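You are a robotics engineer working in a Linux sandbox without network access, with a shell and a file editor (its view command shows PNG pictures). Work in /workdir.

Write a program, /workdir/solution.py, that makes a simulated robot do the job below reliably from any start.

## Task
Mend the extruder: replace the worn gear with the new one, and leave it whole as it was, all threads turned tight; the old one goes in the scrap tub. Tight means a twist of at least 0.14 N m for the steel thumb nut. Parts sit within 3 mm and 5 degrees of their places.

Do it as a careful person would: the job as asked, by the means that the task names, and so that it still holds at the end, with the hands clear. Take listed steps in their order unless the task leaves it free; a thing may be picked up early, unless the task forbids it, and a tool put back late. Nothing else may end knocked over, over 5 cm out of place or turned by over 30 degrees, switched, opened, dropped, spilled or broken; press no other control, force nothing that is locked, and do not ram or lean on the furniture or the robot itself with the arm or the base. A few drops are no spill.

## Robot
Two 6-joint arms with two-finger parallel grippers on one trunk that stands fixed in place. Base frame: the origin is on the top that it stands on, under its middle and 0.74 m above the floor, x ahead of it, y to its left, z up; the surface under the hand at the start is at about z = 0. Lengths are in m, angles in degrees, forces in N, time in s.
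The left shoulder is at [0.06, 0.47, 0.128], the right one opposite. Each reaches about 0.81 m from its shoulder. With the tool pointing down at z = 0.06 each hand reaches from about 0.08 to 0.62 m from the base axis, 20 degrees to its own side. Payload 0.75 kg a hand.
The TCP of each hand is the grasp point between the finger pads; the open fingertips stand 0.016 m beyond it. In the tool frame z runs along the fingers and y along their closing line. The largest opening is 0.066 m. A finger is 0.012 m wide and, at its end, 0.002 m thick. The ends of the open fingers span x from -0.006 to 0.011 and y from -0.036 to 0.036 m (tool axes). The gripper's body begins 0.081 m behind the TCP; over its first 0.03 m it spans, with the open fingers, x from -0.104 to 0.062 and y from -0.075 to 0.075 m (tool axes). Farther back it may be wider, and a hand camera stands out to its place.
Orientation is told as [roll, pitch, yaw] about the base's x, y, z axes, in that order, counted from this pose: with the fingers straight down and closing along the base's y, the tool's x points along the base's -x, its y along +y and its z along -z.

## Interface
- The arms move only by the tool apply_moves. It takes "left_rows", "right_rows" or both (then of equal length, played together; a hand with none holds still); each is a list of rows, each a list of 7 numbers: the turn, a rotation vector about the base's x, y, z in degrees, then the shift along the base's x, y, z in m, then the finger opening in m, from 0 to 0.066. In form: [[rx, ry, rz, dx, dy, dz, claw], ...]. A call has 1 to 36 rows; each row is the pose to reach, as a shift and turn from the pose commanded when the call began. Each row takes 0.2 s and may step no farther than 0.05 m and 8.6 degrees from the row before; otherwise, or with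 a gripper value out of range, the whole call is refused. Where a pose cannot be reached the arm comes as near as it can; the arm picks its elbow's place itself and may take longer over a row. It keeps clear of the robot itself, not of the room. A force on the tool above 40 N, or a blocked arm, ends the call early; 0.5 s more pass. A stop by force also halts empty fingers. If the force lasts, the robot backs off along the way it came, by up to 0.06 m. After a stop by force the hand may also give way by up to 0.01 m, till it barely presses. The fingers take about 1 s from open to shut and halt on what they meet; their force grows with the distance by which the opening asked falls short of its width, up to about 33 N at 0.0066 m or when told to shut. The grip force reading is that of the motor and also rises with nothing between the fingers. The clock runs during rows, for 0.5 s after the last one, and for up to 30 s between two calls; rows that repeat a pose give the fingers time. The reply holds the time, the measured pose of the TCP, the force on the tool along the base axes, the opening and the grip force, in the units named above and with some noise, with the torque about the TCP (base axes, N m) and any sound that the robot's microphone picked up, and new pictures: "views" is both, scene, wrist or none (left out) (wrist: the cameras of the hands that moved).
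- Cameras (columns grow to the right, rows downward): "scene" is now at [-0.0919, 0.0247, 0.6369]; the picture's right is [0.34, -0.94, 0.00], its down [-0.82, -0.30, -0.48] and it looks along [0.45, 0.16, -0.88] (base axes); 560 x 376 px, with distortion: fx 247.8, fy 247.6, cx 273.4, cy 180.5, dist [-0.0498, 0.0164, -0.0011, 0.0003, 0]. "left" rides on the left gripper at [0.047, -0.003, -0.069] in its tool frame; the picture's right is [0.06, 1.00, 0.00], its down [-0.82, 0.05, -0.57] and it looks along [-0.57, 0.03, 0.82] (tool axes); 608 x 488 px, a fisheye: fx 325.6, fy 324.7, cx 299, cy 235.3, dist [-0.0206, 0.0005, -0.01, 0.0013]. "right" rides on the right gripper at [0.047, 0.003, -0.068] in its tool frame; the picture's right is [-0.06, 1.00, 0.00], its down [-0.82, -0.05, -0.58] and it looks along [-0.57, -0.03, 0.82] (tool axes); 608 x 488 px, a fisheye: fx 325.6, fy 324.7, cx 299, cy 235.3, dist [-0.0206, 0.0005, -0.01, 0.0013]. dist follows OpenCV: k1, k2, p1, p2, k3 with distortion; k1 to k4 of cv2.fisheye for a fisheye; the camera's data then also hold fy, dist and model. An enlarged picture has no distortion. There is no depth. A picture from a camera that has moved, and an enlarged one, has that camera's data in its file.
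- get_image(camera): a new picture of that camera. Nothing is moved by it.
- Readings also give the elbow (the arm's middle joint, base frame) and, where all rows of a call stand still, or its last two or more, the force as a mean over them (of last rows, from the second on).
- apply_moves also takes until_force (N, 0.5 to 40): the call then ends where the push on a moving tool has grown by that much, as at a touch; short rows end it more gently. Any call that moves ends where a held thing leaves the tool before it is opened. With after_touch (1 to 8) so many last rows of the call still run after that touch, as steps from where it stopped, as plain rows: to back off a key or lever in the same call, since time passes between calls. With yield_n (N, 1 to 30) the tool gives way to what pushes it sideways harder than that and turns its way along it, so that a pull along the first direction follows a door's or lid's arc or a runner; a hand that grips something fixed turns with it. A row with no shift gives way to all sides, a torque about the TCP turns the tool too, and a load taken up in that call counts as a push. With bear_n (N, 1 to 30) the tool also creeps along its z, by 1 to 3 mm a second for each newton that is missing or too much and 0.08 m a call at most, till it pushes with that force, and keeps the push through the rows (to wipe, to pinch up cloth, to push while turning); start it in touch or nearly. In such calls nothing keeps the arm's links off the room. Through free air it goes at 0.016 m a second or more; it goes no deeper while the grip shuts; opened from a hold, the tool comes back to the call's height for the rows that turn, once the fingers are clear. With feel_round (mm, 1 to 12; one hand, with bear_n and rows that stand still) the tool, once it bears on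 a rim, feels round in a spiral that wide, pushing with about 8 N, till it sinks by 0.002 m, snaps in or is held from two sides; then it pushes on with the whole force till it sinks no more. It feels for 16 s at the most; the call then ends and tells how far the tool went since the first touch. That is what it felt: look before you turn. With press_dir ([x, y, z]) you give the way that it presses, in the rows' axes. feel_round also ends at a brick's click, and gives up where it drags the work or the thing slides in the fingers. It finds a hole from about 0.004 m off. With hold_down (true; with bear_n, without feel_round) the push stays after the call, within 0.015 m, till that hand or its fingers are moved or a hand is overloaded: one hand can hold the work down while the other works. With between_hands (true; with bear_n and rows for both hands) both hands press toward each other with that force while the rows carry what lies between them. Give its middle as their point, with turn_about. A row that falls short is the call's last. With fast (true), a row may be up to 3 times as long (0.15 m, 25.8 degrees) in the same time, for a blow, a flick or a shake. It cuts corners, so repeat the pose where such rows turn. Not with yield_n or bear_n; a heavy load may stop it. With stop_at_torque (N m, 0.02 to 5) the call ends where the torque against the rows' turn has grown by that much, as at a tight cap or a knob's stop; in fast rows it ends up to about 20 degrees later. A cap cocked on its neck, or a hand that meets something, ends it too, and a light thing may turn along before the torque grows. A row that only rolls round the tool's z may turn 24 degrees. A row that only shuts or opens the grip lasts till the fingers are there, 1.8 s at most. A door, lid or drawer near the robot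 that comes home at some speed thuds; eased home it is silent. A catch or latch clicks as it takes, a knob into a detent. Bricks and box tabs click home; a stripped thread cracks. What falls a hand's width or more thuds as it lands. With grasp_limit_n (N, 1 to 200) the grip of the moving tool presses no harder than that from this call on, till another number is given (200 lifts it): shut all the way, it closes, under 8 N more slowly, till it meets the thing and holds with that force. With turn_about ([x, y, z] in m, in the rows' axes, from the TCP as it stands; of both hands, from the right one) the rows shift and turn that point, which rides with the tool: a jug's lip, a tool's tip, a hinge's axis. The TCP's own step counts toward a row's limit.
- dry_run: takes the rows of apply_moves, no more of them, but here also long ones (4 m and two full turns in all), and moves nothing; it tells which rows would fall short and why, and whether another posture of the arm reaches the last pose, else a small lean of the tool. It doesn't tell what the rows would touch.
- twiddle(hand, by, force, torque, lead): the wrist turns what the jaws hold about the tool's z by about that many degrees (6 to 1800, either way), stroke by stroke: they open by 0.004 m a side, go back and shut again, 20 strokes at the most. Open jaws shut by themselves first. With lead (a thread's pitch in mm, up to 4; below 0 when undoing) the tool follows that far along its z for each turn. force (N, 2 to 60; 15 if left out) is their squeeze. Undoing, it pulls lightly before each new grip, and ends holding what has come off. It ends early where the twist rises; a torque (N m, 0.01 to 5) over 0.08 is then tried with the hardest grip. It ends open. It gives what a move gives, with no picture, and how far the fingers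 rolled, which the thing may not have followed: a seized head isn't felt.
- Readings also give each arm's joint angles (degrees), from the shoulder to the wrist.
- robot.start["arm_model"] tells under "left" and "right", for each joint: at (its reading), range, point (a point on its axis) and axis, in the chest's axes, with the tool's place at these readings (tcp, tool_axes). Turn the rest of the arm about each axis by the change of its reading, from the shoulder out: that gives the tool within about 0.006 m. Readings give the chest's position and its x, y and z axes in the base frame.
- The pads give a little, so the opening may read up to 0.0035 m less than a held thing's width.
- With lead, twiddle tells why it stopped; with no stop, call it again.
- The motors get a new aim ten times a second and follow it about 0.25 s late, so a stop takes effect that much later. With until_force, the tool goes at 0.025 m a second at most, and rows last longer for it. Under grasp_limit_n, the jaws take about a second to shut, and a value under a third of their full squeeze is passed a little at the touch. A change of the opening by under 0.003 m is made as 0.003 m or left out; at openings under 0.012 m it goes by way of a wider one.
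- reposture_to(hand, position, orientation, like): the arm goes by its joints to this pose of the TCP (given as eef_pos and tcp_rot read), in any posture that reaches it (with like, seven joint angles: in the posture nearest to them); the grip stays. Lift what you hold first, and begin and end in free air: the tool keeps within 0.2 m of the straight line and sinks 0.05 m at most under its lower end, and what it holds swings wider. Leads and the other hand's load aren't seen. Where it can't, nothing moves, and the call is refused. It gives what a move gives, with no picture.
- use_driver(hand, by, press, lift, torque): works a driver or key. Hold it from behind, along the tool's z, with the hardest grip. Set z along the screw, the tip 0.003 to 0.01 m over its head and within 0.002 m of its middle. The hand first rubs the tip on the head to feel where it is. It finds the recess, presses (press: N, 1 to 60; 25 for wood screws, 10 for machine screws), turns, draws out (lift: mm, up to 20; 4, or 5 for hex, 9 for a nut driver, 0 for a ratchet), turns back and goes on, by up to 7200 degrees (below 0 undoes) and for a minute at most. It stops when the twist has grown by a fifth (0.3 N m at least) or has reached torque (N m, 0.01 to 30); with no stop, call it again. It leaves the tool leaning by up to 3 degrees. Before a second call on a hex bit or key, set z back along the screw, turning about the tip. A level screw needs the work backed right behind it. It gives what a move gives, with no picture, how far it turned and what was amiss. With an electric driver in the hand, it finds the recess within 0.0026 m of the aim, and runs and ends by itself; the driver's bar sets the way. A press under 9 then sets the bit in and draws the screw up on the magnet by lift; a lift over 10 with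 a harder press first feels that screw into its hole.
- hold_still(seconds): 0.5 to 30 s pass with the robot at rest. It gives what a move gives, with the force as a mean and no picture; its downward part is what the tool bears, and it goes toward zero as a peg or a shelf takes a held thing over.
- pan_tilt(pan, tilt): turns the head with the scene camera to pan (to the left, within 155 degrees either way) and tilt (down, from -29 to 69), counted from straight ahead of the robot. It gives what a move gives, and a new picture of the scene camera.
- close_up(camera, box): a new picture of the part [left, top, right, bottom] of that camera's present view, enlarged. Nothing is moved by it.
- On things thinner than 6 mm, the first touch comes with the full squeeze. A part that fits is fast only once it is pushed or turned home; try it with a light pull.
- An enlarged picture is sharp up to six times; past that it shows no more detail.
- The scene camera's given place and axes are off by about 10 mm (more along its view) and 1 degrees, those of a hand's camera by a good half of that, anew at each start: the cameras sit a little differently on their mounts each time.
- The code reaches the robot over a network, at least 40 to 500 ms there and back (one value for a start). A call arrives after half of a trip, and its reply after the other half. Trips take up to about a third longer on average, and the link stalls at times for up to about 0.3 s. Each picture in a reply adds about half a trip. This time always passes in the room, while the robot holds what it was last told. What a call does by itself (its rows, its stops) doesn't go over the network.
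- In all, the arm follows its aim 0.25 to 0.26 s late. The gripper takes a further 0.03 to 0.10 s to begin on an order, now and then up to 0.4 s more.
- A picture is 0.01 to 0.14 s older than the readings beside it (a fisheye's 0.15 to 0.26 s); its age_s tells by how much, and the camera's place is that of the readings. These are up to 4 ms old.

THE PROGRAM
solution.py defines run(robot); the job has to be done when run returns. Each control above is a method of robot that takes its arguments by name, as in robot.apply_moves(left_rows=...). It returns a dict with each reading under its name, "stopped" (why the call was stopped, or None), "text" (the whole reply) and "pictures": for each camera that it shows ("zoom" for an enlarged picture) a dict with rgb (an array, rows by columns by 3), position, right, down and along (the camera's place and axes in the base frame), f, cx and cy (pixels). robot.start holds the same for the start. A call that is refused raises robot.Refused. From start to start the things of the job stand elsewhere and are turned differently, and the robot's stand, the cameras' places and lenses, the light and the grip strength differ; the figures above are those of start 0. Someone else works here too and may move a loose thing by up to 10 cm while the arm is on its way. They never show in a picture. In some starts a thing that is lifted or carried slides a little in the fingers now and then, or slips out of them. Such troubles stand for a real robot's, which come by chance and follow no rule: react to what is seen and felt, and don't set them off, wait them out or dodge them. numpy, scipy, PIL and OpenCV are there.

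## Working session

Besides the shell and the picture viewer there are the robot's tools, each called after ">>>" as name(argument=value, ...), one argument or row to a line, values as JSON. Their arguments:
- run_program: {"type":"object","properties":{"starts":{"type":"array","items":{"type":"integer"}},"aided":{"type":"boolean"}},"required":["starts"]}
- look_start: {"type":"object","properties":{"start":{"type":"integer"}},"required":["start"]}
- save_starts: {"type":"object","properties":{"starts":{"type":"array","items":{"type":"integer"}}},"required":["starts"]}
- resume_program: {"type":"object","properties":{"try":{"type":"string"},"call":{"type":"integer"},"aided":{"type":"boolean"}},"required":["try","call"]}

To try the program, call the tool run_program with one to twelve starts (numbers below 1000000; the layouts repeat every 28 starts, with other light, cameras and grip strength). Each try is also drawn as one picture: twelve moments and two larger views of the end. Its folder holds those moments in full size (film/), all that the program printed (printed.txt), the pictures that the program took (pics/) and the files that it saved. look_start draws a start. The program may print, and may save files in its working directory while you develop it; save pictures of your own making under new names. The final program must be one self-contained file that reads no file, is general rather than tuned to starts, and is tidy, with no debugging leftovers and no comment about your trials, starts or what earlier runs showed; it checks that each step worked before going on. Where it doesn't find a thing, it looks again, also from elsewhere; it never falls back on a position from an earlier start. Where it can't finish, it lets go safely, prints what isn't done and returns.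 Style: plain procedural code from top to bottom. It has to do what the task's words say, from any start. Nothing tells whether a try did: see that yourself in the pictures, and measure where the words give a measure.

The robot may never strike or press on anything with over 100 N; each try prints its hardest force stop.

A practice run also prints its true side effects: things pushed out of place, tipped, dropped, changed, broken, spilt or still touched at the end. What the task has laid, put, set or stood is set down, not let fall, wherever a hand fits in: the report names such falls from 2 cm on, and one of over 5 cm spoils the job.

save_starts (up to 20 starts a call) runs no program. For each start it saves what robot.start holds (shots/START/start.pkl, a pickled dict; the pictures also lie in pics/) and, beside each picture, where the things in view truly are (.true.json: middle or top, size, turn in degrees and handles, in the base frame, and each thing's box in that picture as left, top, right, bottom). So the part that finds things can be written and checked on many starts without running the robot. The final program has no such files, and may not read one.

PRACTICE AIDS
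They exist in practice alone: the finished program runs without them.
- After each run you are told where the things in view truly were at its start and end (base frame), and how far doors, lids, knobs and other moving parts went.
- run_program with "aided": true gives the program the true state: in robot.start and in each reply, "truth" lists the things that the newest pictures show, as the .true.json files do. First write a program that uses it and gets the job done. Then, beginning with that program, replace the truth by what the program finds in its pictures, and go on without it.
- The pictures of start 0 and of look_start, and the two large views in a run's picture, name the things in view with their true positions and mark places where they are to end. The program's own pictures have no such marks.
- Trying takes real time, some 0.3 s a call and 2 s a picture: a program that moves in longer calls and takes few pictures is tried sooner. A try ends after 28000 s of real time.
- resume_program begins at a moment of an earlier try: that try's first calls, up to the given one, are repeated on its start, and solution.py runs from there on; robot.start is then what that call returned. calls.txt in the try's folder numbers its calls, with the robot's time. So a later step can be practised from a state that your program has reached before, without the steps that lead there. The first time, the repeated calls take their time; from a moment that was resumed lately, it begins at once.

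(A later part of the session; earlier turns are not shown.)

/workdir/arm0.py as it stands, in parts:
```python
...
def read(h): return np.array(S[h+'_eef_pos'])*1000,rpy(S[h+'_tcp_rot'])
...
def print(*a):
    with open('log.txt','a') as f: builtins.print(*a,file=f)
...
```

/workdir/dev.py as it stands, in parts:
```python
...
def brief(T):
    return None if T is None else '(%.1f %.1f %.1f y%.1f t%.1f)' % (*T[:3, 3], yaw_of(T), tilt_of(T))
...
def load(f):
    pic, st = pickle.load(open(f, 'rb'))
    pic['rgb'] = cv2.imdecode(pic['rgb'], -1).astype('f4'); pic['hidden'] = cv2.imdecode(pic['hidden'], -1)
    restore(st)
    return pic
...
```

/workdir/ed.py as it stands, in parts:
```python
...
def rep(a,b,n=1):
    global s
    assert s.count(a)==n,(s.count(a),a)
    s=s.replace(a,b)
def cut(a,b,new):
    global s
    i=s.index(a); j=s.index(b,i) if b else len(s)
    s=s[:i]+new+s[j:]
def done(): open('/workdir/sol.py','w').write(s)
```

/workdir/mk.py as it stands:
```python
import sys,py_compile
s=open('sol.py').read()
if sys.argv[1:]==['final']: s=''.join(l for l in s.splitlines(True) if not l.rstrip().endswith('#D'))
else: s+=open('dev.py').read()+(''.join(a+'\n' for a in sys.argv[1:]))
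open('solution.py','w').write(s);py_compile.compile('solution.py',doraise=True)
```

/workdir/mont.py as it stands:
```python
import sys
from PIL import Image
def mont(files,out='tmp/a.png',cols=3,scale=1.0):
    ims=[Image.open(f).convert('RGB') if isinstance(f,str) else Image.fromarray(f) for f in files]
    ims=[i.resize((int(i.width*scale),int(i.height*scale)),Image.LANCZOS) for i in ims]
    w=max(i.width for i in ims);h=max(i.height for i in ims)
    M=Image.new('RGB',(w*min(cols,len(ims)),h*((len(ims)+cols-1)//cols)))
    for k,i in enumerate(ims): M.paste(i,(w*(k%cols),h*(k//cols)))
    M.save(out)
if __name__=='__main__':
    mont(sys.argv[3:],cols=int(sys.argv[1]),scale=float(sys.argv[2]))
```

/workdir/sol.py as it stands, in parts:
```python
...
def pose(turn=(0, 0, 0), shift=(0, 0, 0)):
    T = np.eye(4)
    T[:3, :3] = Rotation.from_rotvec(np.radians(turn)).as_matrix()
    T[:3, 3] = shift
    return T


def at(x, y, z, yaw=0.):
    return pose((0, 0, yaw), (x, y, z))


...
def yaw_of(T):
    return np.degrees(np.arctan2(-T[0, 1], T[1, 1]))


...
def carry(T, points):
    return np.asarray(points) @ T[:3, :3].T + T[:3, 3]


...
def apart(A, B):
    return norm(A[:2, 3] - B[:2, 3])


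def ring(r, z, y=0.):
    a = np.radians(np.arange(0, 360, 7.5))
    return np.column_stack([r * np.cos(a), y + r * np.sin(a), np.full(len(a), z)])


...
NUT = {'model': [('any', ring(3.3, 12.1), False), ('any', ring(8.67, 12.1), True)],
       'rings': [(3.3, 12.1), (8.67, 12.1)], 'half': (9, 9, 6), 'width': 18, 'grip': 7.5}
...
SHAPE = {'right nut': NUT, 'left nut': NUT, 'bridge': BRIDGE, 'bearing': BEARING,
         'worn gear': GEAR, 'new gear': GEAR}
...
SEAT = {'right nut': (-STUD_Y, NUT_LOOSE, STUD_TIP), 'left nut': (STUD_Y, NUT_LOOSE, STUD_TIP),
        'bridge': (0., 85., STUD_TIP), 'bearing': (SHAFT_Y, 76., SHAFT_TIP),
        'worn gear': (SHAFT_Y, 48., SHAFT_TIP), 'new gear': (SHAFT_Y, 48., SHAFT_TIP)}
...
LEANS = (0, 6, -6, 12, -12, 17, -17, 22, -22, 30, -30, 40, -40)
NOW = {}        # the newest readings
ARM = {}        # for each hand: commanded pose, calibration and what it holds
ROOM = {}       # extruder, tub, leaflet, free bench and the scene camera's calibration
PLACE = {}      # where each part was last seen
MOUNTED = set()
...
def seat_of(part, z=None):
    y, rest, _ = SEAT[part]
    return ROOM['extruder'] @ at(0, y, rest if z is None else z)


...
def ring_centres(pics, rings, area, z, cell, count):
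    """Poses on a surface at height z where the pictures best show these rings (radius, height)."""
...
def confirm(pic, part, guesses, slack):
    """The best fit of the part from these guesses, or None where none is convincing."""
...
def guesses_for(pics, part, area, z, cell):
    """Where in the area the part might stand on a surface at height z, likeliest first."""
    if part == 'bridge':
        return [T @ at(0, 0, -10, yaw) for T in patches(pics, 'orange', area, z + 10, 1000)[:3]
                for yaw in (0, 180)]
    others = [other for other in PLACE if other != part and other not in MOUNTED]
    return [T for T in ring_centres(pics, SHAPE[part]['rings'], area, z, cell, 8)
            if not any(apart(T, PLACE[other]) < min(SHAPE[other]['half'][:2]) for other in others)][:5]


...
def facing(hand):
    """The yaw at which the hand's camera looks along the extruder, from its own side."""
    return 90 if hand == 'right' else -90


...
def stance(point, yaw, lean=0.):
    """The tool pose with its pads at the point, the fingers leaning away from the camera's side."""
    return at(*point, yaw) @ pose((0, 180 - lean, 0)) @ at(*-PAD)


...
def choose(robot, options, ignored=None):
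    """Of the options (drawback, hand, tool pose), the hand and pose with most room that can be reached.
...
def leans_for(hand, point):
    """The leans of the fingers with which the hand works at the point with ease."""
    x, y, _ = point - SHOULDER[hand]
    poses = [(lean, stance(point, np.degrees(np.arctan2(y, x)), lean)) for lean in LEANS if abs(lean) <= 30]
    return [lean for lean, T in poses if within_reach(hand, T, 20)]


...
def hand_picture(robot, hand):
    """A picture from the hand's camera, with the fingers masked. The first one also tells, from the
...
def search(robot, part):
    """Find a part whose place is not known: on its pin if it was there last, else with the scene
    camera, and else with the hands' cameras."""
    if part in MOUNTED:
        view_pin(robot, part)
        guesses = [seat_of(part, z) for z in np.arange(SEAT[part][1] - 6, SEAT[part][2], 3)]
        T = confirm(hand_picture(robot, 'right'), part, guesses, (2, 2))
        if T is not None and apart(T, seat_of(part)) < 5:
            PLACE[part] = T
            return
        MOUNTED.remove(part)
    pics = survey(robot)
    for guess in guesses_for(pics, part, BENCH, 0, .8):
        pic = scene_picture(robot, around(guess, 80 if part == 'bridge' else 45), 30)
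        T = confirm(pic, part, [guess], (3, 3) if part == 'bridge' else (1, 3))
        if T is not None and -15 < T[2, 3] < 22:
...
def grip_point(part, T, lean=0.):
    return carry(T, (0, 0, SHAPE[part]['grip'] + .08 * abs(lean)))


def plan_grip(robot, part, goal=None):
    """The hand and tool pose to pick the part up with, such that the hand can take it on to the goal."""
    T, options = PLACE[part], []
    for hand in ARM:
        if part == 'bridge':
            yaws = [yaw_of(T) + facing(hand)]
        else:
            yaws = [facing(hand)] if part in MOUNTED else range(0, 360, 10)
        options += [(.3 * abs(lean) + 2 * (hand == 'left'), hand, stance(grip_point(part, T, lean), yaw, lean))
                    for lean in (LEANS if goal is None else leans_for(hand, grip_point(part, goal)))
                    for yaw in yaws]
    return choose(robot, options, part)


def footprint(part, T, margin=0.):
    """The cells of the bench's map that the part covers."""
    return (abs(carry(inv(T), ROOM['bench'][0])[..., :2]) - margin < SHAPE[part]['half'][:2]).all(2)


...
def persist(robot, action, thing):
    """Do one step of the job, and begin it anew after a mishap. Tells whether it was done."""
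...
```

```bash
cd /workdir && grep -v "  fit \|  lower\|  approach\|  dry\|  stroke" runs/040_start159/log.txt | cut -c1-200 | awk '$1>=251 && $1<=560' | grep -v "bearings right\|tub (\|leaflet (" | head -70
```

```text
251 446 TROUBLE take_off left nut the left nut was not found T(96 32 108 y-144.0 t32) (88 -279 6 y-152.0 t0)
270 466   TEXT ["right hand out of reach, approached as far as the arm can: row 7 (row 7: the arm would meet the robot's body; short by 0.004 m and 0.0 degrees)"]
277 477 ==== STAGE take_off bridge real 346
278 477 choose right (85.3 -1.8 104.0 y91.0 t0.0) roll 4 cost -14.9 8
281 483 look bridge (85.3 -4.5 85.1 y1.0 t0.1) T(95 -20 90 y-90.0 t0)
283 486 look bridge (85.3 -4.4 85.1 y1.0 t0.1) T(95 -20 90 y-90.0 t0)
289 498 gripped bridge 23.099999999999998 [-0.5 -0.1 -0.2 -0.5 -0.1 -0.6] 31.1
292 502 choose right (149.5 -307.6 18.4 y89.8 t0.5) roll 28 cost -21.8 8
295 510 in hand bridge [ 0.08 -0.33 -0.07 -0.46  0.04 -0.5 ] (153.1 -310.9 59.3 y0.1 t0.2) T(160 -326 66 y-91.0 t0)
305 522 put bridge -1.9 T(160 -326 5 y-91.0 t0)
309 527 look bridge (152.4 -311.9 -2.1 y-0.0 t0.1) T(159 -327 5 y-91.0 t0)
309 527 ==== STAGE take_off bearing real 387
310 527 choose right (85.5 -9.5 94.5 y90.0 t0.0) roll 3 cost -14.6 8
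314 537 look bearing (85.4 -12.2 76.7 y1.0 t0.1) T(95 -28 80 y-90.0 t0)
316 540 look bearing (85.4 -12.5 77.0 y1.0 t0.1) T(95 -28 80 y-90.0 t0)
323 554 gripped bearing 14.3 [-0.8 -0.  -0.2  0.   0.6 -2.1] 30.6
325 557 choose right (41.6 -197.3 16.4 y60.0 t0.9) roll -33 cost -39.0 8
328 565 in hand bearing [ 0.07 -0.39 -0.22  0.27  0.36 -0.36] (43.5 -200.6 60.1 y-29.2 t0.4) T(54 -217 64 y-120.0 t0)
337 576 put bearing -0.3 T(55 -217 4 y-120.0 t0)
341 581 look bearing (44.2 -201.5 0.1 y-29.1 t0.3) T(54 -217 4 y-120.0 t0)
341 581 ==== STAGE scrap worn gear real 431
347 590 choose left (85.5 -14.5 83.7 y-90.0 t0.0) roll -3 cost -12.6 8
350 599 bearings left 231 0.77 change [-0.45 -0.01  0.01  3.08  1.11 -1.02]
350 599 look worn gear (85.7 -11.8 48.4 y1.1 t0.3) T(95 -28 62 y-90.0 t0)
352 603 bearings left 211 0.76 change [-0.14 -0.2   0.43  0.19  0.06  0.11]
352 603 look worn gear (85.8 -11.5 49.0 y1.1 t0.7) T(95 -28 62 y-90.0 t0)
357 611 gripped worn gear 14.7 [ 0.7  0.   0.   0.   1.1 -1.6] 31.0
360 616 choose left (78.5 261.7 38.1 y-89.0 t0.3) roll -4 cost -14.9 8
364 624 in hand worn gear [-1.5   0.53  0.34 -0.06 -0.81 -0.39] (77.8 263.2 62.8 y2.1 t1.4) T(82 247 74 y-88.0 t1)
373 634 in hand worn gear [ 0.63  0.14 -0.92 -0.06  0.27  0.07] (77.9 262.6 6.8 y1.5 t0.7) T(84 246 18 y-87.0 t1)
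373 634 put worn gear 2.8 T(84 246 18 y-87.0 t1)
377 640 look worn gear (79.8 262.3 5.8 y1.6 t0.7) T(84 246 18 y-87.0 t0)
382 647 ==== STAGE mount new gear real 484
383 647 choose right (-8.9 -232.5 35.7 y110.0 t0.0) roll 4 cost -14.9 8
391 667 look new gear (-14.4 -231.7 -0.4 y0.3 t0.1) T(-2 -248 14 y159.0 t0)
393 671 look new gear (-14.5 -231.9 -0.0 y0.3 t0.1) T(-2 -248 14 y159.0 t0)
399 683 gripped new gear 14.3 [-0.2 -0.1 -0.   0.1  0.8 -0.7] 31.1
404 695 in hand new gear [-0.15 -0.19  0.63  0.42  0.3   0.01] (85.7 -12.3 108.6 y-18.6 t0.5) T(95 -28 122 y140.0 t0)
412 711 thread new gear 0 True T(95 -27 102 y139.0 t0)
426 728 seat new gear 0.7 T(95 -27 62 y139.0 t0)
430 732 look new gear (85.7 -12.1 48.0 y-19.0 t0.8) T(95 -28 62 y142.0 t0)
430 732 ==== STAGE mount bearing real 554
431 732 choose right (44.2 -199.0 18.6 y90.0 t0.0) roll -3 cost -14.9 8
439 748 look bearing (43.9 -201.0 -0.0 y-29.1 t0.1) T(54 -217 4 y-120.0 t0)
441 752 look bearing (43.3 -200.5 -0.2 y-29.1 t0.2) T(54 -217 4 y-120.0 t0)
447 762 gripped bearing 14.7 [-0.2 -0.   0.2  0.3 -0.4 -0.6] 31.3
450 768 DROP bearing (79.8 -202.9 148.9 y-29.1 t0.9)
451 768   TEXT ['heard: thud']
452 771 TROUBLE mount bearing the held thing left the tool T(90 -218 9 y-131.0 t0)
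463 781 search bearing (84.4 -204.0 2.4 y-0.0 t0.5) (85.1 -204.8 0.0 y-0.0 t0.5) T(90 -218 9 y-131.0 t0)
464 781 choose right (85.5 -202.3 18.5 y80.0 t0.0) roll -5 cost -14.9 8
472 803 look bearing (80.0 -202.2 4.8 y-0.0 t0.0) T(90 -218 9 y-131.0 t0)
474 807 look bearing (79.8 -201.7 4.9 y0.0 t0.0) T(90 -218 9 y-131.0 t0)
481 818 gripped bearing 14.7 [-0.2  0.2  0.3 -0.  -0.1 -1.2] 30.7
486 829 in hand bearing [ 0.28  0.01  0.36 -0.07 -0.12 -0.01] (86.0 -12.3 107.7 y10.4 t0.2) T(95 -28 111 y-121.0 t0)
492 839 thread bearing 0 True T(95 -28 92 y-121.0 t1)
499 848 seat bearing 0.5 T(95 -27 80 y-121.0 t1)
503 852 look bearing (85.6 -12.1 76.7 y10.3 t0.1) T(95 -28 80 y-121.0 t0)
503 852 ==== STAGE mount bridge real 652
504 852 choose right (152.4 -309.4 16.9 y90.0 t0.0) roll 30 cost -14.4 8
512 868 look bridge (152.3 -311.8 -1.2 y0.0 t0.1) T(159 -327 5 y-91.0 t0)
514 872 look bridge (152.3 -311.7 -1.3 y0.0 t0.1) T(159 -327 5 y-91.0 t0)
520 881 gripped bridge 23.099999999999998 [-0.3  0.3  0.2  0.5 -1.2 -0.6] 30.5
521 882 DROP bridge (149.4 -315.9 10.2 y0.0 t1.2)
523 885 TROUBLE mount bridge the held thing left the tool T(157 -332 5 y-91.0 t0)
533 898 search bridge (153.9 -316.9 -1.9 y0.3 t0.6) (153.1 -316.0 0.0 y0.3 t0.6) T(157 -332 5 y-91.0 t0)
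535 898 choose right (153.1 -313.4 19.0 y90.3 t0.0) roll 31 cost -8.4 8
543 920 look bridge (149.9 -317.3 -1.4 y0.4 t0.1) T(157 -332 5 y-91.0 t0)
545 923 look bridge (150.2 -317.0 -1.5 y0.4 t0.2) T(157 -332 5 y-91.0 t0)
552 938 gripped bridge 23.099999999999998 [-0.2  0.1 -0.2  0.1 -0.1  0.4] 31.1
```

View /workdir/runs/040_start159/film.png

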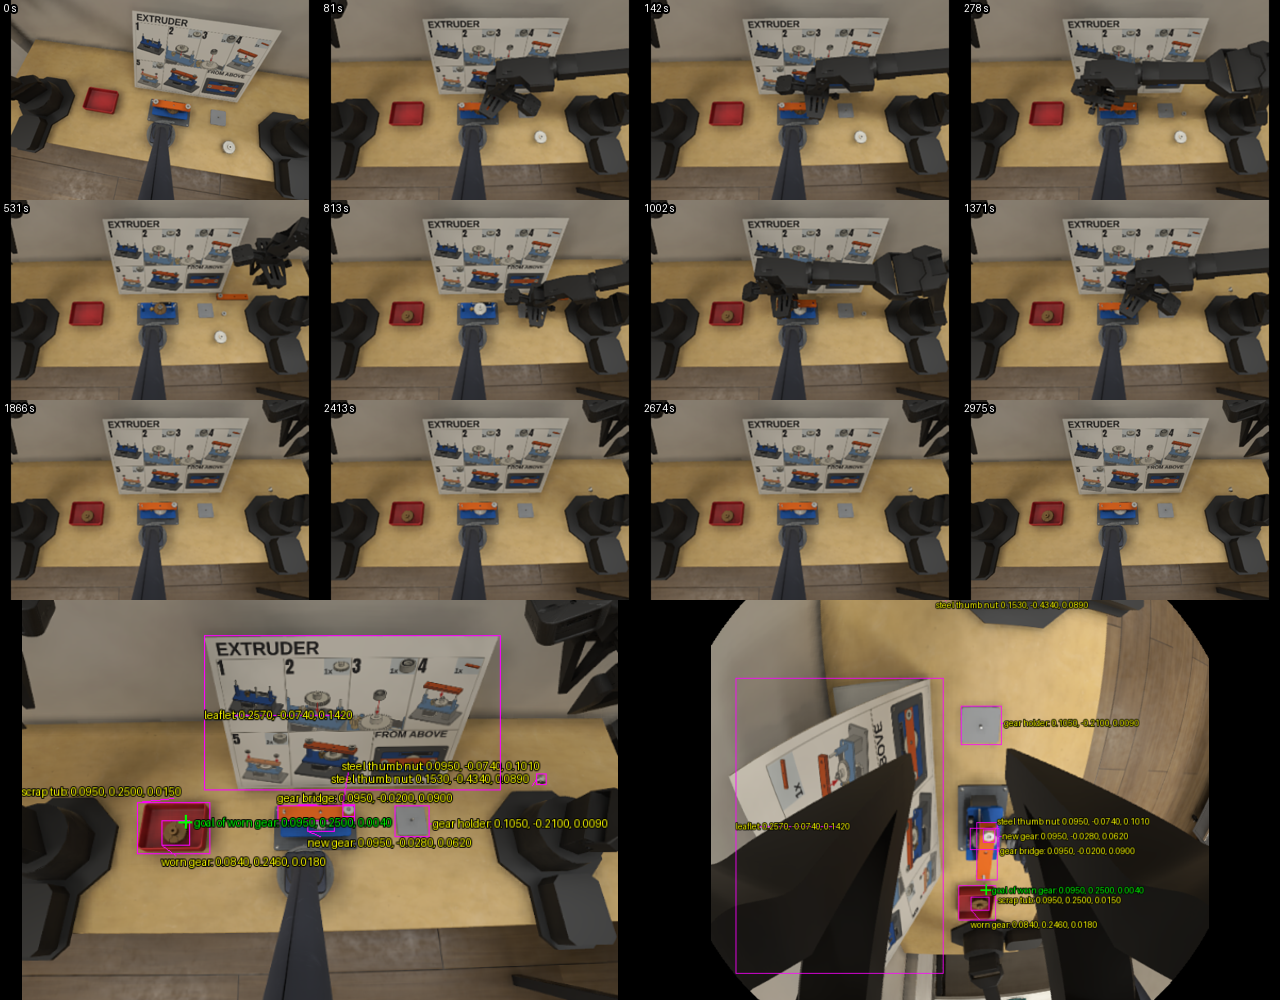

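```bash
cd /workdir && awk '$1>=183 && $1<=277' runs/040_start159/log.txt | grep "fit" | awk '{print}' | cut -c1-140 | sort -k11,11nr | awk '$NF=="True"' | sort -t')' -k2 | head -60; cat tmp/v.py
```

```text
245 439   fit left nut (64.6 215.3 -0.0 y0.0 t0.0) 0 0.0 True
245 439   fit left nut (64.9 219.8 -0.4 y0.0 t0.1) 0 0.0 True
203 380   fit left nut (81.3 31.9 -1.2 y0.1 t0.3) 10 0.2 True
268 466   fit left nut (81.7 30.9 -1.3 y0.0 t0.3) 10 0.2 True
236 428   fit left nut (86.7 17.6 -0.3 y0.1 t0.3) 10 0.22 True
236 428   fit left nut (98.3 1.7 0.1 y-0.0 t0.9) 10 0.23 True
245 439   fit left nut (-102.8 259.1 -0.2 y-0.1 t0.2) 10 0.23 True
218 400   fit left nut (89.9 -194.0 0.9 y0.1 t0.5) 11 0.19 True
215 396   fit left nut (193.5 -246.1 -1.1 y0.1 t0.6) 11 0.23 True
236 428   fit left nut (113.2 34.7 1.0 y-0.1 t0.6) 11 0.23 True
236 428   fit left nut (86.0 30.0 0.9 y0.1 t0.1) 11 0.23 True
242 435   fit left nut (171.9 149.3 0.5 y0.1 t0.2) 11 0.26 True
218 400   fit left nut (113.8 -218.4 0.2 y0.1 t0.5) 12 0.21 True
239 431   fit left nut (-22.1 24.0 1.4 y-0.1 t0.3) 12 0.26 True
239 431   fit left nut (25.9 9.7 0.1 y0.0 t0.5) 12 0.27 True
248 443   fit left nut (58.8 316.1 0.5 y-0.1 t0.0) 13 0.19 True
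251 446   fit left nut (46.5 316.3 -1.4 y-0.0 t0.5) 13 0.2 True
268 466   fit left nut (82.4 -39.3 -2.1 y0.2 t0.3) 13 0.21 True
245 439   fit left nut (52.8 208.7 -0.7 y0.0 t0.2) 13 0.22 True
221 404   fit left nut (118.2 -222.4 0.5 y-0.0 t0.2) 13 0.25 True
221 404   fit left nut (190.4 -236.3 -0.4 y-0.2 t0.4) 13 0.25 True
209 388   fit left nut (109.6 -43.4 -0.5 y0.0 t0.3) 13 0.26 True
221 404   fit left nut (94.2 -196.6 0.3 y-0.0 t0.5) 13 0.27 True
242 435   fit left nut (127.6 79.0 -0.5 y-0.1 t0.7) 13 0.3 True
199 370   fit left nut (224.9 -206.9 0.5 y0.0 t0.2) 14 0.15 True
264 456   fit left nut (224.8 -206.9 0.6 y0.0 t0.1) 14 0.15 True
203 380   fit left nut (82.1 -37.7 -2.1 y-0.3 t0.1) 15 0.25 True
242 435   fit left nut (125.7 214.4 0.5 y0.2 t0.4) 15 0.25 True
218 400   fit left nut (68.2 -217.5 2.2 y0.0 t0.7) 16 0.24 True
232 424   fit left nut (120.7 68.1 0.5 y0.1 t0.4) 16 0.25 True
232 424   fit left nut (48.0 67.1 0.7 y-0.0 t0.5) 16 0.25 True
274 474   fit left nut (112.1 -16.0 1.5 y0.0 t1.0) 16 0.34 True
248 443   fit left nut (53.0 318.5 0.5 y0.0 t0.2) 17 0.25 True
218 400   fit left nut (108.7 -215.7 0.4 y0.2 t0.4) 17 0.26 True
242 435   fit left nut (46.7 211.1 -0.1 y0.2 t0.3) 17 0.28 True
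209 388   fit left nut (119.2 -78.5 -1.8 y0.1 t1.0) 17 0.31 True
212 392   fit left nut (114.8 -77.0 -0.9 y-0.1 t0.5) 17 0.32 True
236 428   fit left nut (123.3 71.0 1.2 y-0.1 t1.0) 17 0.37 True
209 388   fit left nut (48.9 -80.5 0.3 y0.2 t0.3) 18 0.33 True
209 388   fit left nut (112.1 -16.8 1.3 y0.1 t1.3) 18 0.38 True
215 396   fit left nut (117.6 -82.6 -1.7 y-0.1 t1.4) 18 0.4 True
239 431   fit left nut (49.1 8.1 -0.8 y0.0 t0.4) 18 0.43 True
271 469   fit left nut (43.3 65.0 -1.5 y0.0 t1.4) 18 0.44 True
239 431   fit left nut (47.7 18.8 1.1 y-0.0 t1.1) 18 0.46 True
203 380   fit left nut (121.7 -76.6 1.6 y-0.1 t0.2) 19 0.26 True
203 380   fit left nut (115.2 -38.0 -2.5 y-0.1 t0.7) 19 0.32 True
274 474   fit left nut (119.4 -78.7 -1.6 y0.2 t1.0) 19 0.35 True
277 477   fit left nut (41.5 -4.3 0.1 y-0.0 t1.5) 19 0.42 True
203 380   fit left nut (49.9 -76.3 0.4 y0.1 t0.1) 20 0.27 True
268 466   fit left nut (121.8 -76.6 1.8 y-0.1 t0.3) 20 0.27 True
251 446   fit left nut (57.6 314.7 0.4 y-0.2 t0.1) 20 0.31 True
268 466   fit left nut (115.4 -38.6 -0.2 y-0.0 t0.4) 20 0.32 True
274 474   fit left nut (89.7 -43.6 -1.4 y-0.0 t0.1) 20 0.4 True
239 431   fit left nut (48.1 3.2 -0.1 y0.0 t0.4) 20 0.45 True
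212 392   fit left nut (42.4 -14.6 -1.4 y-0.0 t0.3) 20 0.51 True
190 362   fit left nut (85.1 50.0 104.5 y1.1 t0.2) 21 0.15 True
190 362   fit left nut (84.4 49.7 102.6 y1.1 t0.3) 21 0.16 True
268 466   fit left nut (49.9 -76.1 0.3 y-0.3 t0.2) 21 0.28 True
271 469   fit left nut (44.5 -13.8 -2.3 y0.1 t0.6) 21 0.38 True
274 474   fit left nut (48.9 -80.3 -0.5 y0.2 t0.8) 21 0.38 True
import sys
exec(open('/workdir/sol.py').read()+open('/workdir/dev.py').read())
DEV['stdout']=True; DEV['save']=False
```

```bash
cd /workdir && awk '$1>=277 && $1<=277' runs/040_start159/log.txt | cut -c1-140; awk '$1>=183 && $1<=277' runs/040_start159/log.txt | grep "fit" | awk '$(NF-1)>0.5' | cut -c1-120; python3 - <<'E'
exec(open('/workdir/tmp/v.py').read())
pic=load('runs/040_start159/k0277_right.pkl')
cv2.imwrite('tmp/b1.png',pic['rgb'].astype('u1')[...,::-1])
pic=load('runs/040_start159/k0190_right.pkl')
cv2.imwrite('tmp/b2.png',pic['rgb'].astype('u1')[...,::-1])
st=pickle.load(open('runs/040_start159/s0277.pkl','rb'))
for k,v in st['PLACE'].items(): print(k,brief(v))
print(st['MOUNTED'])
E
python3 mont.py 2 1 tmp/b1.png tmp/b2.png
```

```text
277 477   fit left nut (43.7 -77.2 -3.3 y-0.1 t0.7) 24 0.45 True
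277 477   fit left nut (43.7 -16.3 -1.5 y-0.2 t1.2) 21 0.54 True
277 477   fit left nut (42.2 -22.5 0.4 y-0.1 t0.7) 26 0.67 True
277 477   fit left nut (42.3 -9.8 0.0 y-0.1 t0.1) 22 0.48 True
277 477   fit left nut (41.5 -4.3 0.1 y-0.0 t1.5) 19 0.42 True
277 477 ==== STAGE take_off bridge real 346
212 392   fit left nut (43.0 -77.9 -0.9 y0.2 t0.8) 27 0.51 True
212 392   fit left nut (42.4 -14.6 -1.4 y-0.0 t0.3) 20 0.51 True
212 392   fit left nut (42.0 -9.7 0.4 y-0.2 t0.8) 22 0.51 True
274 474   fit left nut (110.0 -22.5 0.7 y-0.0 t0.9) 26 0.54 True
277 477   fit left nut (43.7 -16.3 -1.5 y-0.2 t1.2) 21 0.54 True
277 477   fit left nut (42.2 -22.5 0.4 y-0.1 t0.7) 26 0.67 True
bearing (85.5 -12.0 76.0 y1.0 t0.0)
bridge (85.3 -4.3 85.0 y1.0 t0.0)
worn gear (85.5 -12.0 48.0 y1.0 t0.0)
new gear (-8.1 -234.8 0.0 y0.1 t0.3)
right nut (79.7 -262.8 -1.2 y1.0 t0.3)
left nut (42.2 -22.5 0.4 y-0.1 t0.7)
{'worn gear', 'bridge', 'bearing'}
```

View /workdir/tmp/a.png

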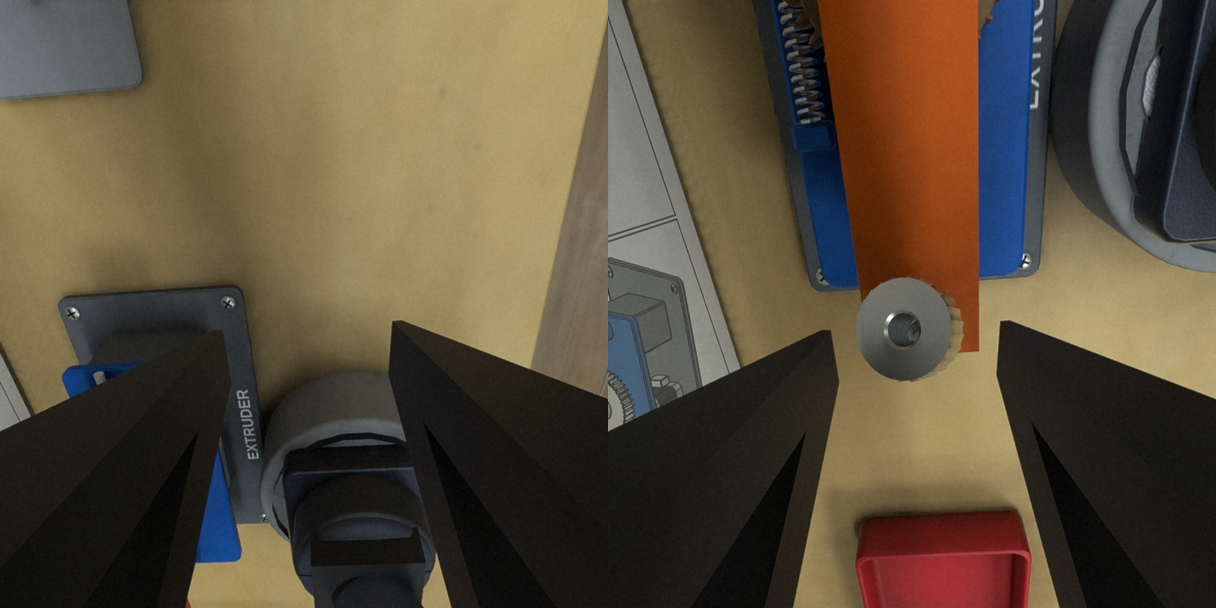

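```bash
cd /workdir && cp sol.py sol_040.py && cat ed.py && python3 - <<'E'
exec(open('/workdir/tmp/v.py').read())
import glob
for f,part in (('runs/040_start159/k0190_right.pkl','left nut'),):
    pic=load(f)
    for z in (100,102,104):
      g=[seat_of(part,z+6)@pose(t)@at(0,0,-6) for t in ring(25,0)[::8]]
      T=confirm(pic,part,g,(12,4)); print('->',z,brief(T), None if T is None else apart(T,seat_of(part)))
E
grep -v "  fit \|  lower\|  approach\|  dry\|  stroke" runs/040_start151/log.txt | grep -A6 DROP | cut -c1-180 | head -40
```

```text
s=open('/workdir/sol.py').read()
def rep(a,b,n=1):
    global s
    assert s.count(a)==n,(s.count(a),a)
    s=s.replace(a,b)
def cut(a,b,new):
    global s
    i=s.index(a); j=s.index(b,i) if b else len(s)
    s=s[:i]+new+s[j:]
def done(): open('/workdir/sol.py','w').write(s)
  fit left nut (86.3 47.6 102.8 y3.0 t13.7) 52 0.36 True
  fit left nut (83.8 49.9 103.1 y4.4 t31.0) 119 0.84 True
  fit left nut (86.1 48.3 96.2 y11.0 t16.6) 49 0.43 True
  fit left nut (84.3 42.9 105.9 y3.5 t34.3) 26 0.23 True
  fit left nut (86.2 47.4 101.2 y-0.9 t24.7) 20 0.17 True
  fit left nut (85.3 50.9 100.8 y5.3 t19.1) 34 0.25 True
-> 100 (83.8 49.9 103.1 y4.4 t31.0) 0.5616038306577927
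  fit left nut (84.9 51.7 101.0 y4.6 t21.3) 14 0.1 True
  fit left nut (85.0 48.1 101.3 y4.4 t15.0) 64 0.46 True
  fit left nut (81.2 48.6 104.4 y2.5 t25.8) 18 0.14 True
  fit left nut (87.3 48.0 100.5 y0.5 t30.2) 16 0.15 True
  fit left nut (86.6 48.2 101.9 y-8.9 t31.0) 23 0.2 True
  fit left nut (86.2 50.1 103.8 y0.9 t23.2) 31 0.22 True
-> 102 None None
  fit left nut (84.7 51.8 104.3 y-7.2 t24.5) 15 0.1 True
  fit left nut (82.5 49.8 104.2 y1.3 t15.8) 21 0.16 True
  fit left nut (81.2 49.3 105.6 y2.6 t29.7) 16 0.13 True
  fit left nut (88.0 44.2 107.6 y-0.2 t34.0) 20 0.18 True
  fit left nut (86.6 47.4 103.6 y-2.5 t28.3) 27 0.23 True
  fit left nut (85.6 50.5 104.5 y6.2 t17.7) 24 0.17 True
-> 104 None None
462 784 DROP right nut (99.6 -175.2 122.9 y11.0 t0.7)
464 786 TROUBLE screw_on right nut the held thing left the tool T(36 -221 6 y-69.0 t0) (94 -175 108 y-142.0 t28)
477 801 tub (96.5 149.0 30.0 y-0.0 t0.0) T(95 150 4 y-90.0 tNone) (95 150 15 y-90.0 t0)
477 801 leaflet (275.0 -144.0 0.0 y-0.0 t0.0) 214 T(264 -142 142 y-90.0 t0)
528 862 TROUBLE screw_on right nut the right nut was not found T(36 -221 6 y-69.0 t0) (94 -175 108 y-142.0 t28)
537 872 tub (96.5 149.0 30.0 y-0.0 t0.0) T(95 150 4 y-90.0 tNone) (95 150 15 y-90.0 t0)
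537 872 leaflet (275.0 -144.0 0.0 y-0.0 t0.0) 214 T(264 -142 142 y-90.0 t0)
```

```bash
cd /workdir && ls runs/040_start151 | grep "k04[67]" | head; python3 - <<'E'
exec(open('/workdir/tmp/v.py').read())
import glob
for f,part in (('runs/040_start159/k0190_right.pkl','left nut'),(sorted(glob.glob('runs/040_start151/k04[67]*_right.pkl'))[-1],'right nut')):
    pic=load(f); print(f)
    g=[seat_of(part,103)@pose(t) for t in ring(30,0)[::3]]
    T=confirm(pic,part,g,(8,3)); print('->',brief(T), None if T is None else apart(T,seat_of(part)))
E
```

```text
k0472_right.pkl
k0476_scene.pkl
k0477_map.jpg
k0477_scene.pkl
k0478_scene.pkl
k0479_scene.pkl
runs/040_start159/k0190_right.pkl
  fit left nut (86.3 50.4 108.0 y4.4 t39.0) 109 0.71 True
  fit left nut (83.9 49.9 103.1 y-1.5 t31.1) 123 0.86 True
  fit left nut (83.8 49.9 103.2 y-2.2 t31.1) 123 0.86 True
  fit left nut (83.0 49.7 98.9 y7.3 t35.2) 37 0.32 True
  fit left nut (85.6 50.9 104.8 y-4.2 t27.2) 19 0.14 True
  fit left nut (84.9 48.8 103.1 y4.6 t27.0) 19 0.16 True
  fit left nut (85.8 47.7 102.7 y8.2 t33.1) 19 0.18 True
  fit left nut (83.8 49.3 103.0 y4.8 t35.0) 5 0.05 True
  fit left nut (83.2 49.8 102.8 y0.3 t31.4) 12 0.12 True
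  fit left nut (85.0 49.4 103.2 y-0.4 t31.5) 13 0.12 True
  fit left nut (84.3 49.3 103.6 y-2.1 t28.3) 14 0.12 True
  fit left nut (84.2 49.9 103.2 y-1.2 t28.7) 9 0.08 True
  fit left nut (84.2 49.1 103.7 y-0.1 t30.0) 15 0.13 True
  fit left nut (84.3 49.2 102.7 y2.0 t29.7) 15 0.12 True
  fit left nut (84.0 48.2 106.7 y5.0 t30.7) 17 0.11 True
  fit left nut (86.5 49.2 102.5 y5.0 t35.8) 32 0.23 True
-> (83.9 49.9 103.1 y-1.5 t31.1) 0.540471389833128
runs/040_start151/k0472_right.pkl
  fit right nut (100.7 -174.4 102.1 y0.7 t30.4) 28 0.26 True
  fit right nut (98.7 -173.8 102.5 y0.7 t35.2) 29 0.28 True
  fit right nut (100.9 -175.4 104.7 y-3.1 t28.7) 19 0.18 True
  fit right nut (100.3 -174.7 103.2 y-0.3 t33.5) 17 0.18 True
  fit right nut (102.2 -174.7 103.7 y0.7 t26.2) 14 0.15 True
  fit right nut (100.6 -173.2 104.1 y0.9 t25.6) 15 0.16 True
  fit right nut (101.1 -173.9 103.5 y2.7 t29.5) 12 0.14 True
  fit right nut (101.0 -173.3 103.6 y4.8 t31.8) 12 0.15 True
  fit right nut (102.6 -174.1 104.6 y-0.7 t24.7) 11 0.13 True
  fit right nut (99.7 -175.5 101.1 y-8.7 t38.1) 17 0.23 True
  fit right nut (100.2 -175.6 102.1 y-10.0 t39.1) 13 0.17 True
  fit right nut (102.8 -171.8 102.8 y1.4 t37.5) 15 0.17 True
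  fit right nut (102.3 -174.0 102.7 y-0.6 t34.1) 16 0.17 True
  fit right nut (101.8 -174.3 103.8 y4.4 t27.7) 98 0.93 True
  fit right nut (101.8 -174.3 103.8 y2.3 t27.6) 99 0.94 True
  fit right nut (99.2 -173.5 110.7 y5.4 t35.7) 84 0.74 True
-> (101.8 -174.3 103.8 y2.3 t27.6) 0.9886383266087991
```

```bash
cd /workdir && python3 - <<'E'
exec(open('/workdir/ed.py').read())
rep('''    others = [other for other in PLACE if other != part and other not in MOUNTED]
    return [T for T in ring_centres(pics, SHAPE[part]['rings'], area, z, cell, 8)
            if not any(apart(T, PLACE[other]) < min(SHAPE[other]['half'][:2]) for other in others)][:5]
''','''    taken = [(ROOM['extruder'], 45, 80)] + [(T, *SHAPE[other]['half'][:2]) for other, T in PLACE.items()
                                            if other != part and other not in MOUNTED]
    return [T for T in ring_centres(pics, SHAPE[part]['rings'], area, z, cell, 12)
            if all(norm((inv(box) @ T)[:2, 3] / half, 4) > 1 for box, *half in taken)][:5]
''')
rep('''        guesses = [seat_of(part, z) for z in np.arange(SEAT[part][1] - 6, SEAT[part][2], 3)]
        T = confirm(hand_picture(robot, 'right'), part, guesses, (2, 2))
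        if T is not None''','''        pic, (_, rest, tip) = hand_picture(robot, 'right'), SEAT[part]
        T = confirm(pic, part, [seat_of(part, z) for z in np.arange(rest - 6, tip, 3)], (2, 2))
        if T is None and SHAPE[part] is NUT:
            cocked = [seat_of(part, tip - 4) @ pose(turn) for turn in ring(30, 0)[::3]]
            T = confirm(pic, part, cocked, (8, 3))
        if T is not None''')
cut('def plan_grip(','def footprint(','''def holds_for(hand, part, any_way):
    """The ways to hold the part: drawback, the tool's yaw, and how far behind the part's middle it grips."""
    if part != 'bridge':
        return [(0, yaw, 0) for yaw in ([facing(hand)] if part in MOUNTED else range(0, 360, 10))]
    return [(turn / 20 + back / 2, yaw_of(PLACE[part]) + facing(hand) + turn, back)
            for turn in (0, 180) for back in (0, 20, 40) if any_way or turn + back == 0]


def plan_grip(robot, part, goal=None):
    """The hand and tool pose to pick the part up with, such that the hand can take it on to the goal."""
    options = []
    for hand in ARM:
        for lean in LEANS if goal is None else leans_for(hand, grip_point(part, goal)):
            for drawback, yaw, back in holds_for(hand, part, goal is None and part not in MOUNTED):
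                point = carry(at(*grip_point(part, PLACE[part], lean), yaw), (-back, 0, 0))
                options.append((drawback + .3 * abs(lean) + 2 * (hand == 'left'), hand, stance(point, yaw, lean)))
    return choose(robot, options, part)


''')
done()
E
cat >> dev.py <<'E'
def midway(robot, f, *steps):
    load('/workdir/runs/' + f); NOW.update(robot.start)
    for action, part in steps: persist(robot, action, part)
E
python3 mk.py "def main(robot): resume(robot,'040_start156/s0477.pkl',9)"; ls runs/040_start156/s*.pkl
```

```text
runs/040_start156/s0000.pkl
runs/040_start156/s0010.pkl
runs/040_start156/s0108.pkl
runs/040_start156/s0203.pkl
runs/040_start156/s0232.pkl
runs/040_start156/s0262.pkl
runs/040_start156/s0333.pkl
runs/040_start156/s0400.pkl
runs/040_start156/s0477.pkl
runs/040_start156/s0666.pkl
```

>>> resume_program(
  try="040_start156",
  call=477,
  aided=true,
)

```text
start 156: the program ran to its end; ended at 877 s after 663 calls; force stops 0; side effects: none; picture: runs/041_start156/film.png
truly, at the start (base frame, m): new gear middle [0.092, -0.339, 0.014], turned -177.0 degrees; gear bridge middle [0.095, -0.02, 0.09], turned -90.0 degrees; steel thumb nut middle [0.095, 0.034, 0.101], turned -90.0 degrees; steel thumb nut middle [0.095, -0.074, 0.101], turned -90.0 degrees; worn gear middle [0.095, -0.028, 0.062], turned -90.0 degrees; scrap tub top [0.095, 0.25, 0.004], turned -90.0 degrees
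truly, at the end (base frame, m): new gear middle [0.095, -0.028, 0.062], turned -168.0 degrees; gear bearing middle [0.095, -0.027, 0.08], turned -121.0 degrees; gear bridge middle [0.007, -0.364, 0.005], turned -90.0 degrees; steel thumb nut middle [-0.027, -0.183, 0.006], turned -121.0 degrees; steel thumb nut middle [0.053, -0.256, 0.006], turned -155.0 degrees; worn gear middle [0.089, 0.247, 0.018], turned -90.0 degrees; scrap tub top [0.095, 0.25, 0.004], turned -90.0 degrees; scrap tub middle [0.095, 0.25, 0.015], turned -90.0 degrees; gear holder middle [0.105, -0.21, 0.009], turned -90.0 degrees; leaflet middle [0.26, 0.03, 0.142], turned -87.0 degrees
Gave up: no hand gets there.
```

```bash
cd /workdir && grep -v "  fit \|  lower\|  approach" runs/041_start156/log.txt | cut -c1-250 | head -50
```

```text
477 766 ==== STAGE mount bridge real 511
478 766 choose right (-39.6 -278.9 20.8 y89.9 t0.0) roll -28 cost -14.4 8
482 772 bearings right 249 0.77 change [-0.03 -0.09  0.   -0.23 -0.16  0.03]
486 780 look bridge None T(7 -364 5 y-90.0 t0)
486 780 TROUBLE mount bridge the bridge is not where it was T(7 -364 5 y-90.0 t0)
495 791 tub (79.0 239.5 30.0 y-0.0 t0.0) T(95 250 4 y-90.0 tNone) (95 250 15 y-90.0 t0)
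495 791 leaflet (249.9 23.8 0.0 y2.9 t0.0) 213 T(260 30 142 y-87.0 t0)
496 791 search bridge (-5.4 -372.5 -0.5 y-0.4 t0.2) (-5.5 -372.2 0.0 y-0.4 t0.2) T(7 -364 5 y-90.0 t0)
497 791   dry right hand would fall short: row 6, 7, 8, 9, 10 (row 6: the arm would meet the robot's body; short by 0.052 m and 0.0 degrees; no clear posture reaches the last pose from here)
498 791   dry right hand would fall short: row 6, 7, 8, 9, 10 (row 6: the arm would meet the robot's body; short by 0.051 m and 0.0 degrees; no clear posture reaches the last pose from here)
499 791   dry right hand would fall short: row 6, 7, 8, 9, 10 (row 6: the arm would meet the robot's body; short by 0.05 m and 0.0 degrees; no clear posture reaches the last pose from here)
500 791   dry right hand would fall short: row 6, 7, 8, 9, 10 (row 6: the arm would meet the robot's body; short by 0.05 m and 0.0 degrees; no clear posture reaches the last pose from here)
501 791   dry right hand would fall short: row 6, 7, 8, 9, 10 (row 6: the arm would meet the robot's body; short by 0.05 m and 0.0 degrees; no clear posture reaches the last pose from here)
502 791   dry right hand would fall short: row 6, 7, 8, 9, 10 (row 6: the arm would meet the robot's body; short by 0.052 m and 0.0 degrees; no clear posture reaches the last pose from here)
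503 791   dry right hand would fall short: row 6, 7, 8, 9, 10 (row 6: the arm would meet the robot's body; short by 0.051 m and 0.0 degrees; no clear posture reaches the last pose from here)
504 791   dry right hand would fall short: row 6, 7, 8, 9, 10 (row 6: the arm would meet the robot's body; short by 0.05 m and 0.0 degrees; no clear posture reaches the last pose from here)
505 791   dry right hand would fall short: row 6, 7, 8, 9, 10 (row 6: the arm would meet the robot's body; short by 0.05 m and 0.0 degrees; no clear posture reaches the last pose from here; it does with the tool tu
506 791   dry right hand would fall short: row 6, 7, 8, 9, 10 (row 6: the arm would meet the robot's body; short by 0.05 m and 0.0 degrees; no clear posture reaches the last pose from here; it does with the tool tu
507 791   dry right hand would fall short: row 6, 7, 8, 9, 10 (row 6: the arm would meet the robot's body; short by 0.052 m and 0.0 degrees; no clear posture reaches the last pose from here)
508 791   dry right hand would fall short: row 6, 7, 8, 9, 10 (row 6: the arm would meet the robot's body; short by 0.051 m and 0.0 degrees; no clear posture reaches the last pose from here)
509 791   dry right hand would fall short: row 6, 7, 8, 9, 10 (row 6: the arm would meet the robot's body; short by 0.05 m and 0.0 degrees; no clear posture reaches the last pose from here)
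510 791   dry right hand would fall short: row 6, 7, 8, 9, 10 (row 6: the arm would meet the robot's body; short by 0.05 m and 0.0 degrees; no clear posture reaches the last pose from here)
511 791   dry right hand would fall short: row 6, 7, 8, 9, 10 (row 6: the arm would meet the robot's body; short by 0.05 m and 0.0 degrees; no clear posture reaches the last pose from here)
512 791   dry right hand would fall short: row 8, 9, 10, 11, 12 (row 8: the arm would meet the robot's body; short by 0.046 m and 0.0 degrees; no clear posture reaches the last pose from here; it does with the tool
513 791   dry right hand would fall short: row 9, 10, 21, 22, 23, 24, 25 (row 9: joint 6 at its end (1 is at the shoulder); short by 0.002 m and 8.0 degrees; no clear posture reaches the last pose from here)
514 791   dry right hand would fall short: row 6, 7, 8, 9, 10 (row 6: the arm would meet the robot's body; short by 0.052 m and 0.0 degrees; no clear posture reaches the last pose from here)
515 791   dry right hand would fall short: row 9, 10, 21, 22, 23, 24, 25 (row 9: joint 6 at its end (1 is at the shoulder); short by 0.002 m and 8.0 degrees; no clear posture reaches the last pose from here)
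516 791   dry right hand would fall short: row 6, 7, 8, 9, 10 (row 6: the arm would meet the robot's body; short by 0.051 m and 0.0 degrees; no clear posture reaches the last pose from here)
517 791   dry right hand would fall short: row 6, 7, 8, 9, 10 (row 6: the arm would meet the robot's body; short by 0.051 m and 0.0 degrees; no clear posture reaches the last pose from here)
518 791   dry right hand would fall short: row 9, 10, 21, 22, 23, 24, 25 (row 9: joint 6 at its end (1 is at the shoulder); short by 0.002 m and 8.0 degrees; no clear posture reaches the last pose from here)
519 791   dry right hand would fall short: row 6, 7, 8, 9, 10 (row 6: the arm would meet the robot's body; short by 0.051 m and 0.0 degrees; no clear posture reaches the last pose from here)
520 791   dry right hand would fall short: row 9, 10, 21, 22, 23, 24, 25 (row 9: joint 6 at its end (1 is at the shoulder); short by 0.001 m and 8.0 degrees; no clear posture reaches the last pose from here)
521 791   dry right hand would fall short: row 9, 10, 11, 12, 13 (row 9: the arm would meet the robot's body; short by 0.044 m and 0.0 degrees; no clear posture reaches the last pose from here; it does with the too
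522 791   dry right hand would fall short: row 10, 11, 22, 23, 24, 25, 26 (row 10: joint 6 at its end (1 is at the shoulder); short by 0.001 m and 8.0 degrees; no clear posture reaches the last pose from here)
523 791   dry right hand would fall short: row 8, 9, 10, 11, 12 (row 8: the arm would meet the robot's body; short by 0.049 m and 0.0 degrees; no clear posture reaches the last pose from here)
524 791   dry right hand would fall short: row 10, 11, 22, 23, 24, 25, 26 (row 10: joint 6 at its end (1 is at the shoulder); short by 0.001 m and 8.0 degrees; no clear posture reaches the last pose from here)
525 791   dry right hand would fall short: row 9, 10, 21, 22, 23, 24, 25 (row 9: joint 6 at its end (1 is at the shoulder); short by 0.002 m and 8.0 degrees; no clear posture reaches the last pose from here; it doe
526 791   dry right hand would fall short: row 9, 10, 21, 22, 23, 24, 25 (row 9: joint 6 at its end (1 is at the shoulder); short by 0.001 m and 9.0 degrees; no clear posture reaches the last pose from here)
527 791   dry right hand would fall short: row 9, 10, 22, 23, 24, 25 (row 9: joint 6 at its end (1 is at the shoulder); short by 0.002 m and 8.0 degrees; no clear posture reaches the last pose from here; it does wi
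528 791   dry right hand would fall short: row 6, 7, 8, 9, 10 (row 6: the arm would meet the robot's body; short by 0.058 m and 0.0 degrees; no clear posture reaches the last pose from here)
529 791   dry right hand would fall short: row 10, 11, 22, 23, 24, 25, 26 (row 10: joint 6 at its end (1 is at the shoulder); short by 0.001 m and 8.0 degrees; no clear posture reaches the last pose from here; it d
530 791   dry right hand would fall short: row 6, 7, 8, 9, 10 (row 6: the arm would meet the robot's body; short by 0.058 m and 0.0 degrees; no clear posture reaches the last pose from here)
531 791   dry right hand would fall short: row 9, 10, 25 (row 9: joint 6 at its end (1 is at the shoulder); short by 0.002 m and 8.0 degrees; no clear posture reaches the last pose from here; it does with the tool 
532 791   dry right hand would fall short: row 6, 7, 8, 9, 10 (row 6: the arm would meet the robot's body; short by 0.057 m and 0.0 degrees; no clear posture reaches the last pose from here)
533 791   dry right hand would fall short: row 9, 10 (row 9: joint 6 at its end (1 is at the shoulder); short by 0.001 m and 8.0 degrees; no clear posture reaches the last pose from here; it does with the tool turn
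534 791   dry right hand would fall short: row 9, 10, 11, 12, 13 (row 9: the arm would meet the robot's body; short by 0.049 m and 0.0 degrees; no clear posture reaches the last pose from here)
535 791   dry right hand would fall short: row 10, 11 (row 10: joint 6 at its end (1 is at the shoulder); short by 0.001 m and 8.0 degrees; another posture of the arm reaches the last pose)
536 791   dry right hand would fall short: row 8, 9, 10, 11, 12 (row 8: the arm would meet the robot's body; short by 0.054 m and 0.0 degrees; no clear posture reaches the last pose from here)
537 791   dry right hand would fall short: row 10, 11 (row 10: joint 6 at its end (1 is at the shoulder); short by 0.001 m and 8.0 degrees; another posture of the arm reaches the last pose)
538 791   dry right hand would fall short: row 9, 10, 22, 23, 24, 25 (row 9: joint 6 at its end (1 is at the shoulder); short by 0.002 m and 8.0 degrees; no clear posture reaches the last pose from here; it does wi
```

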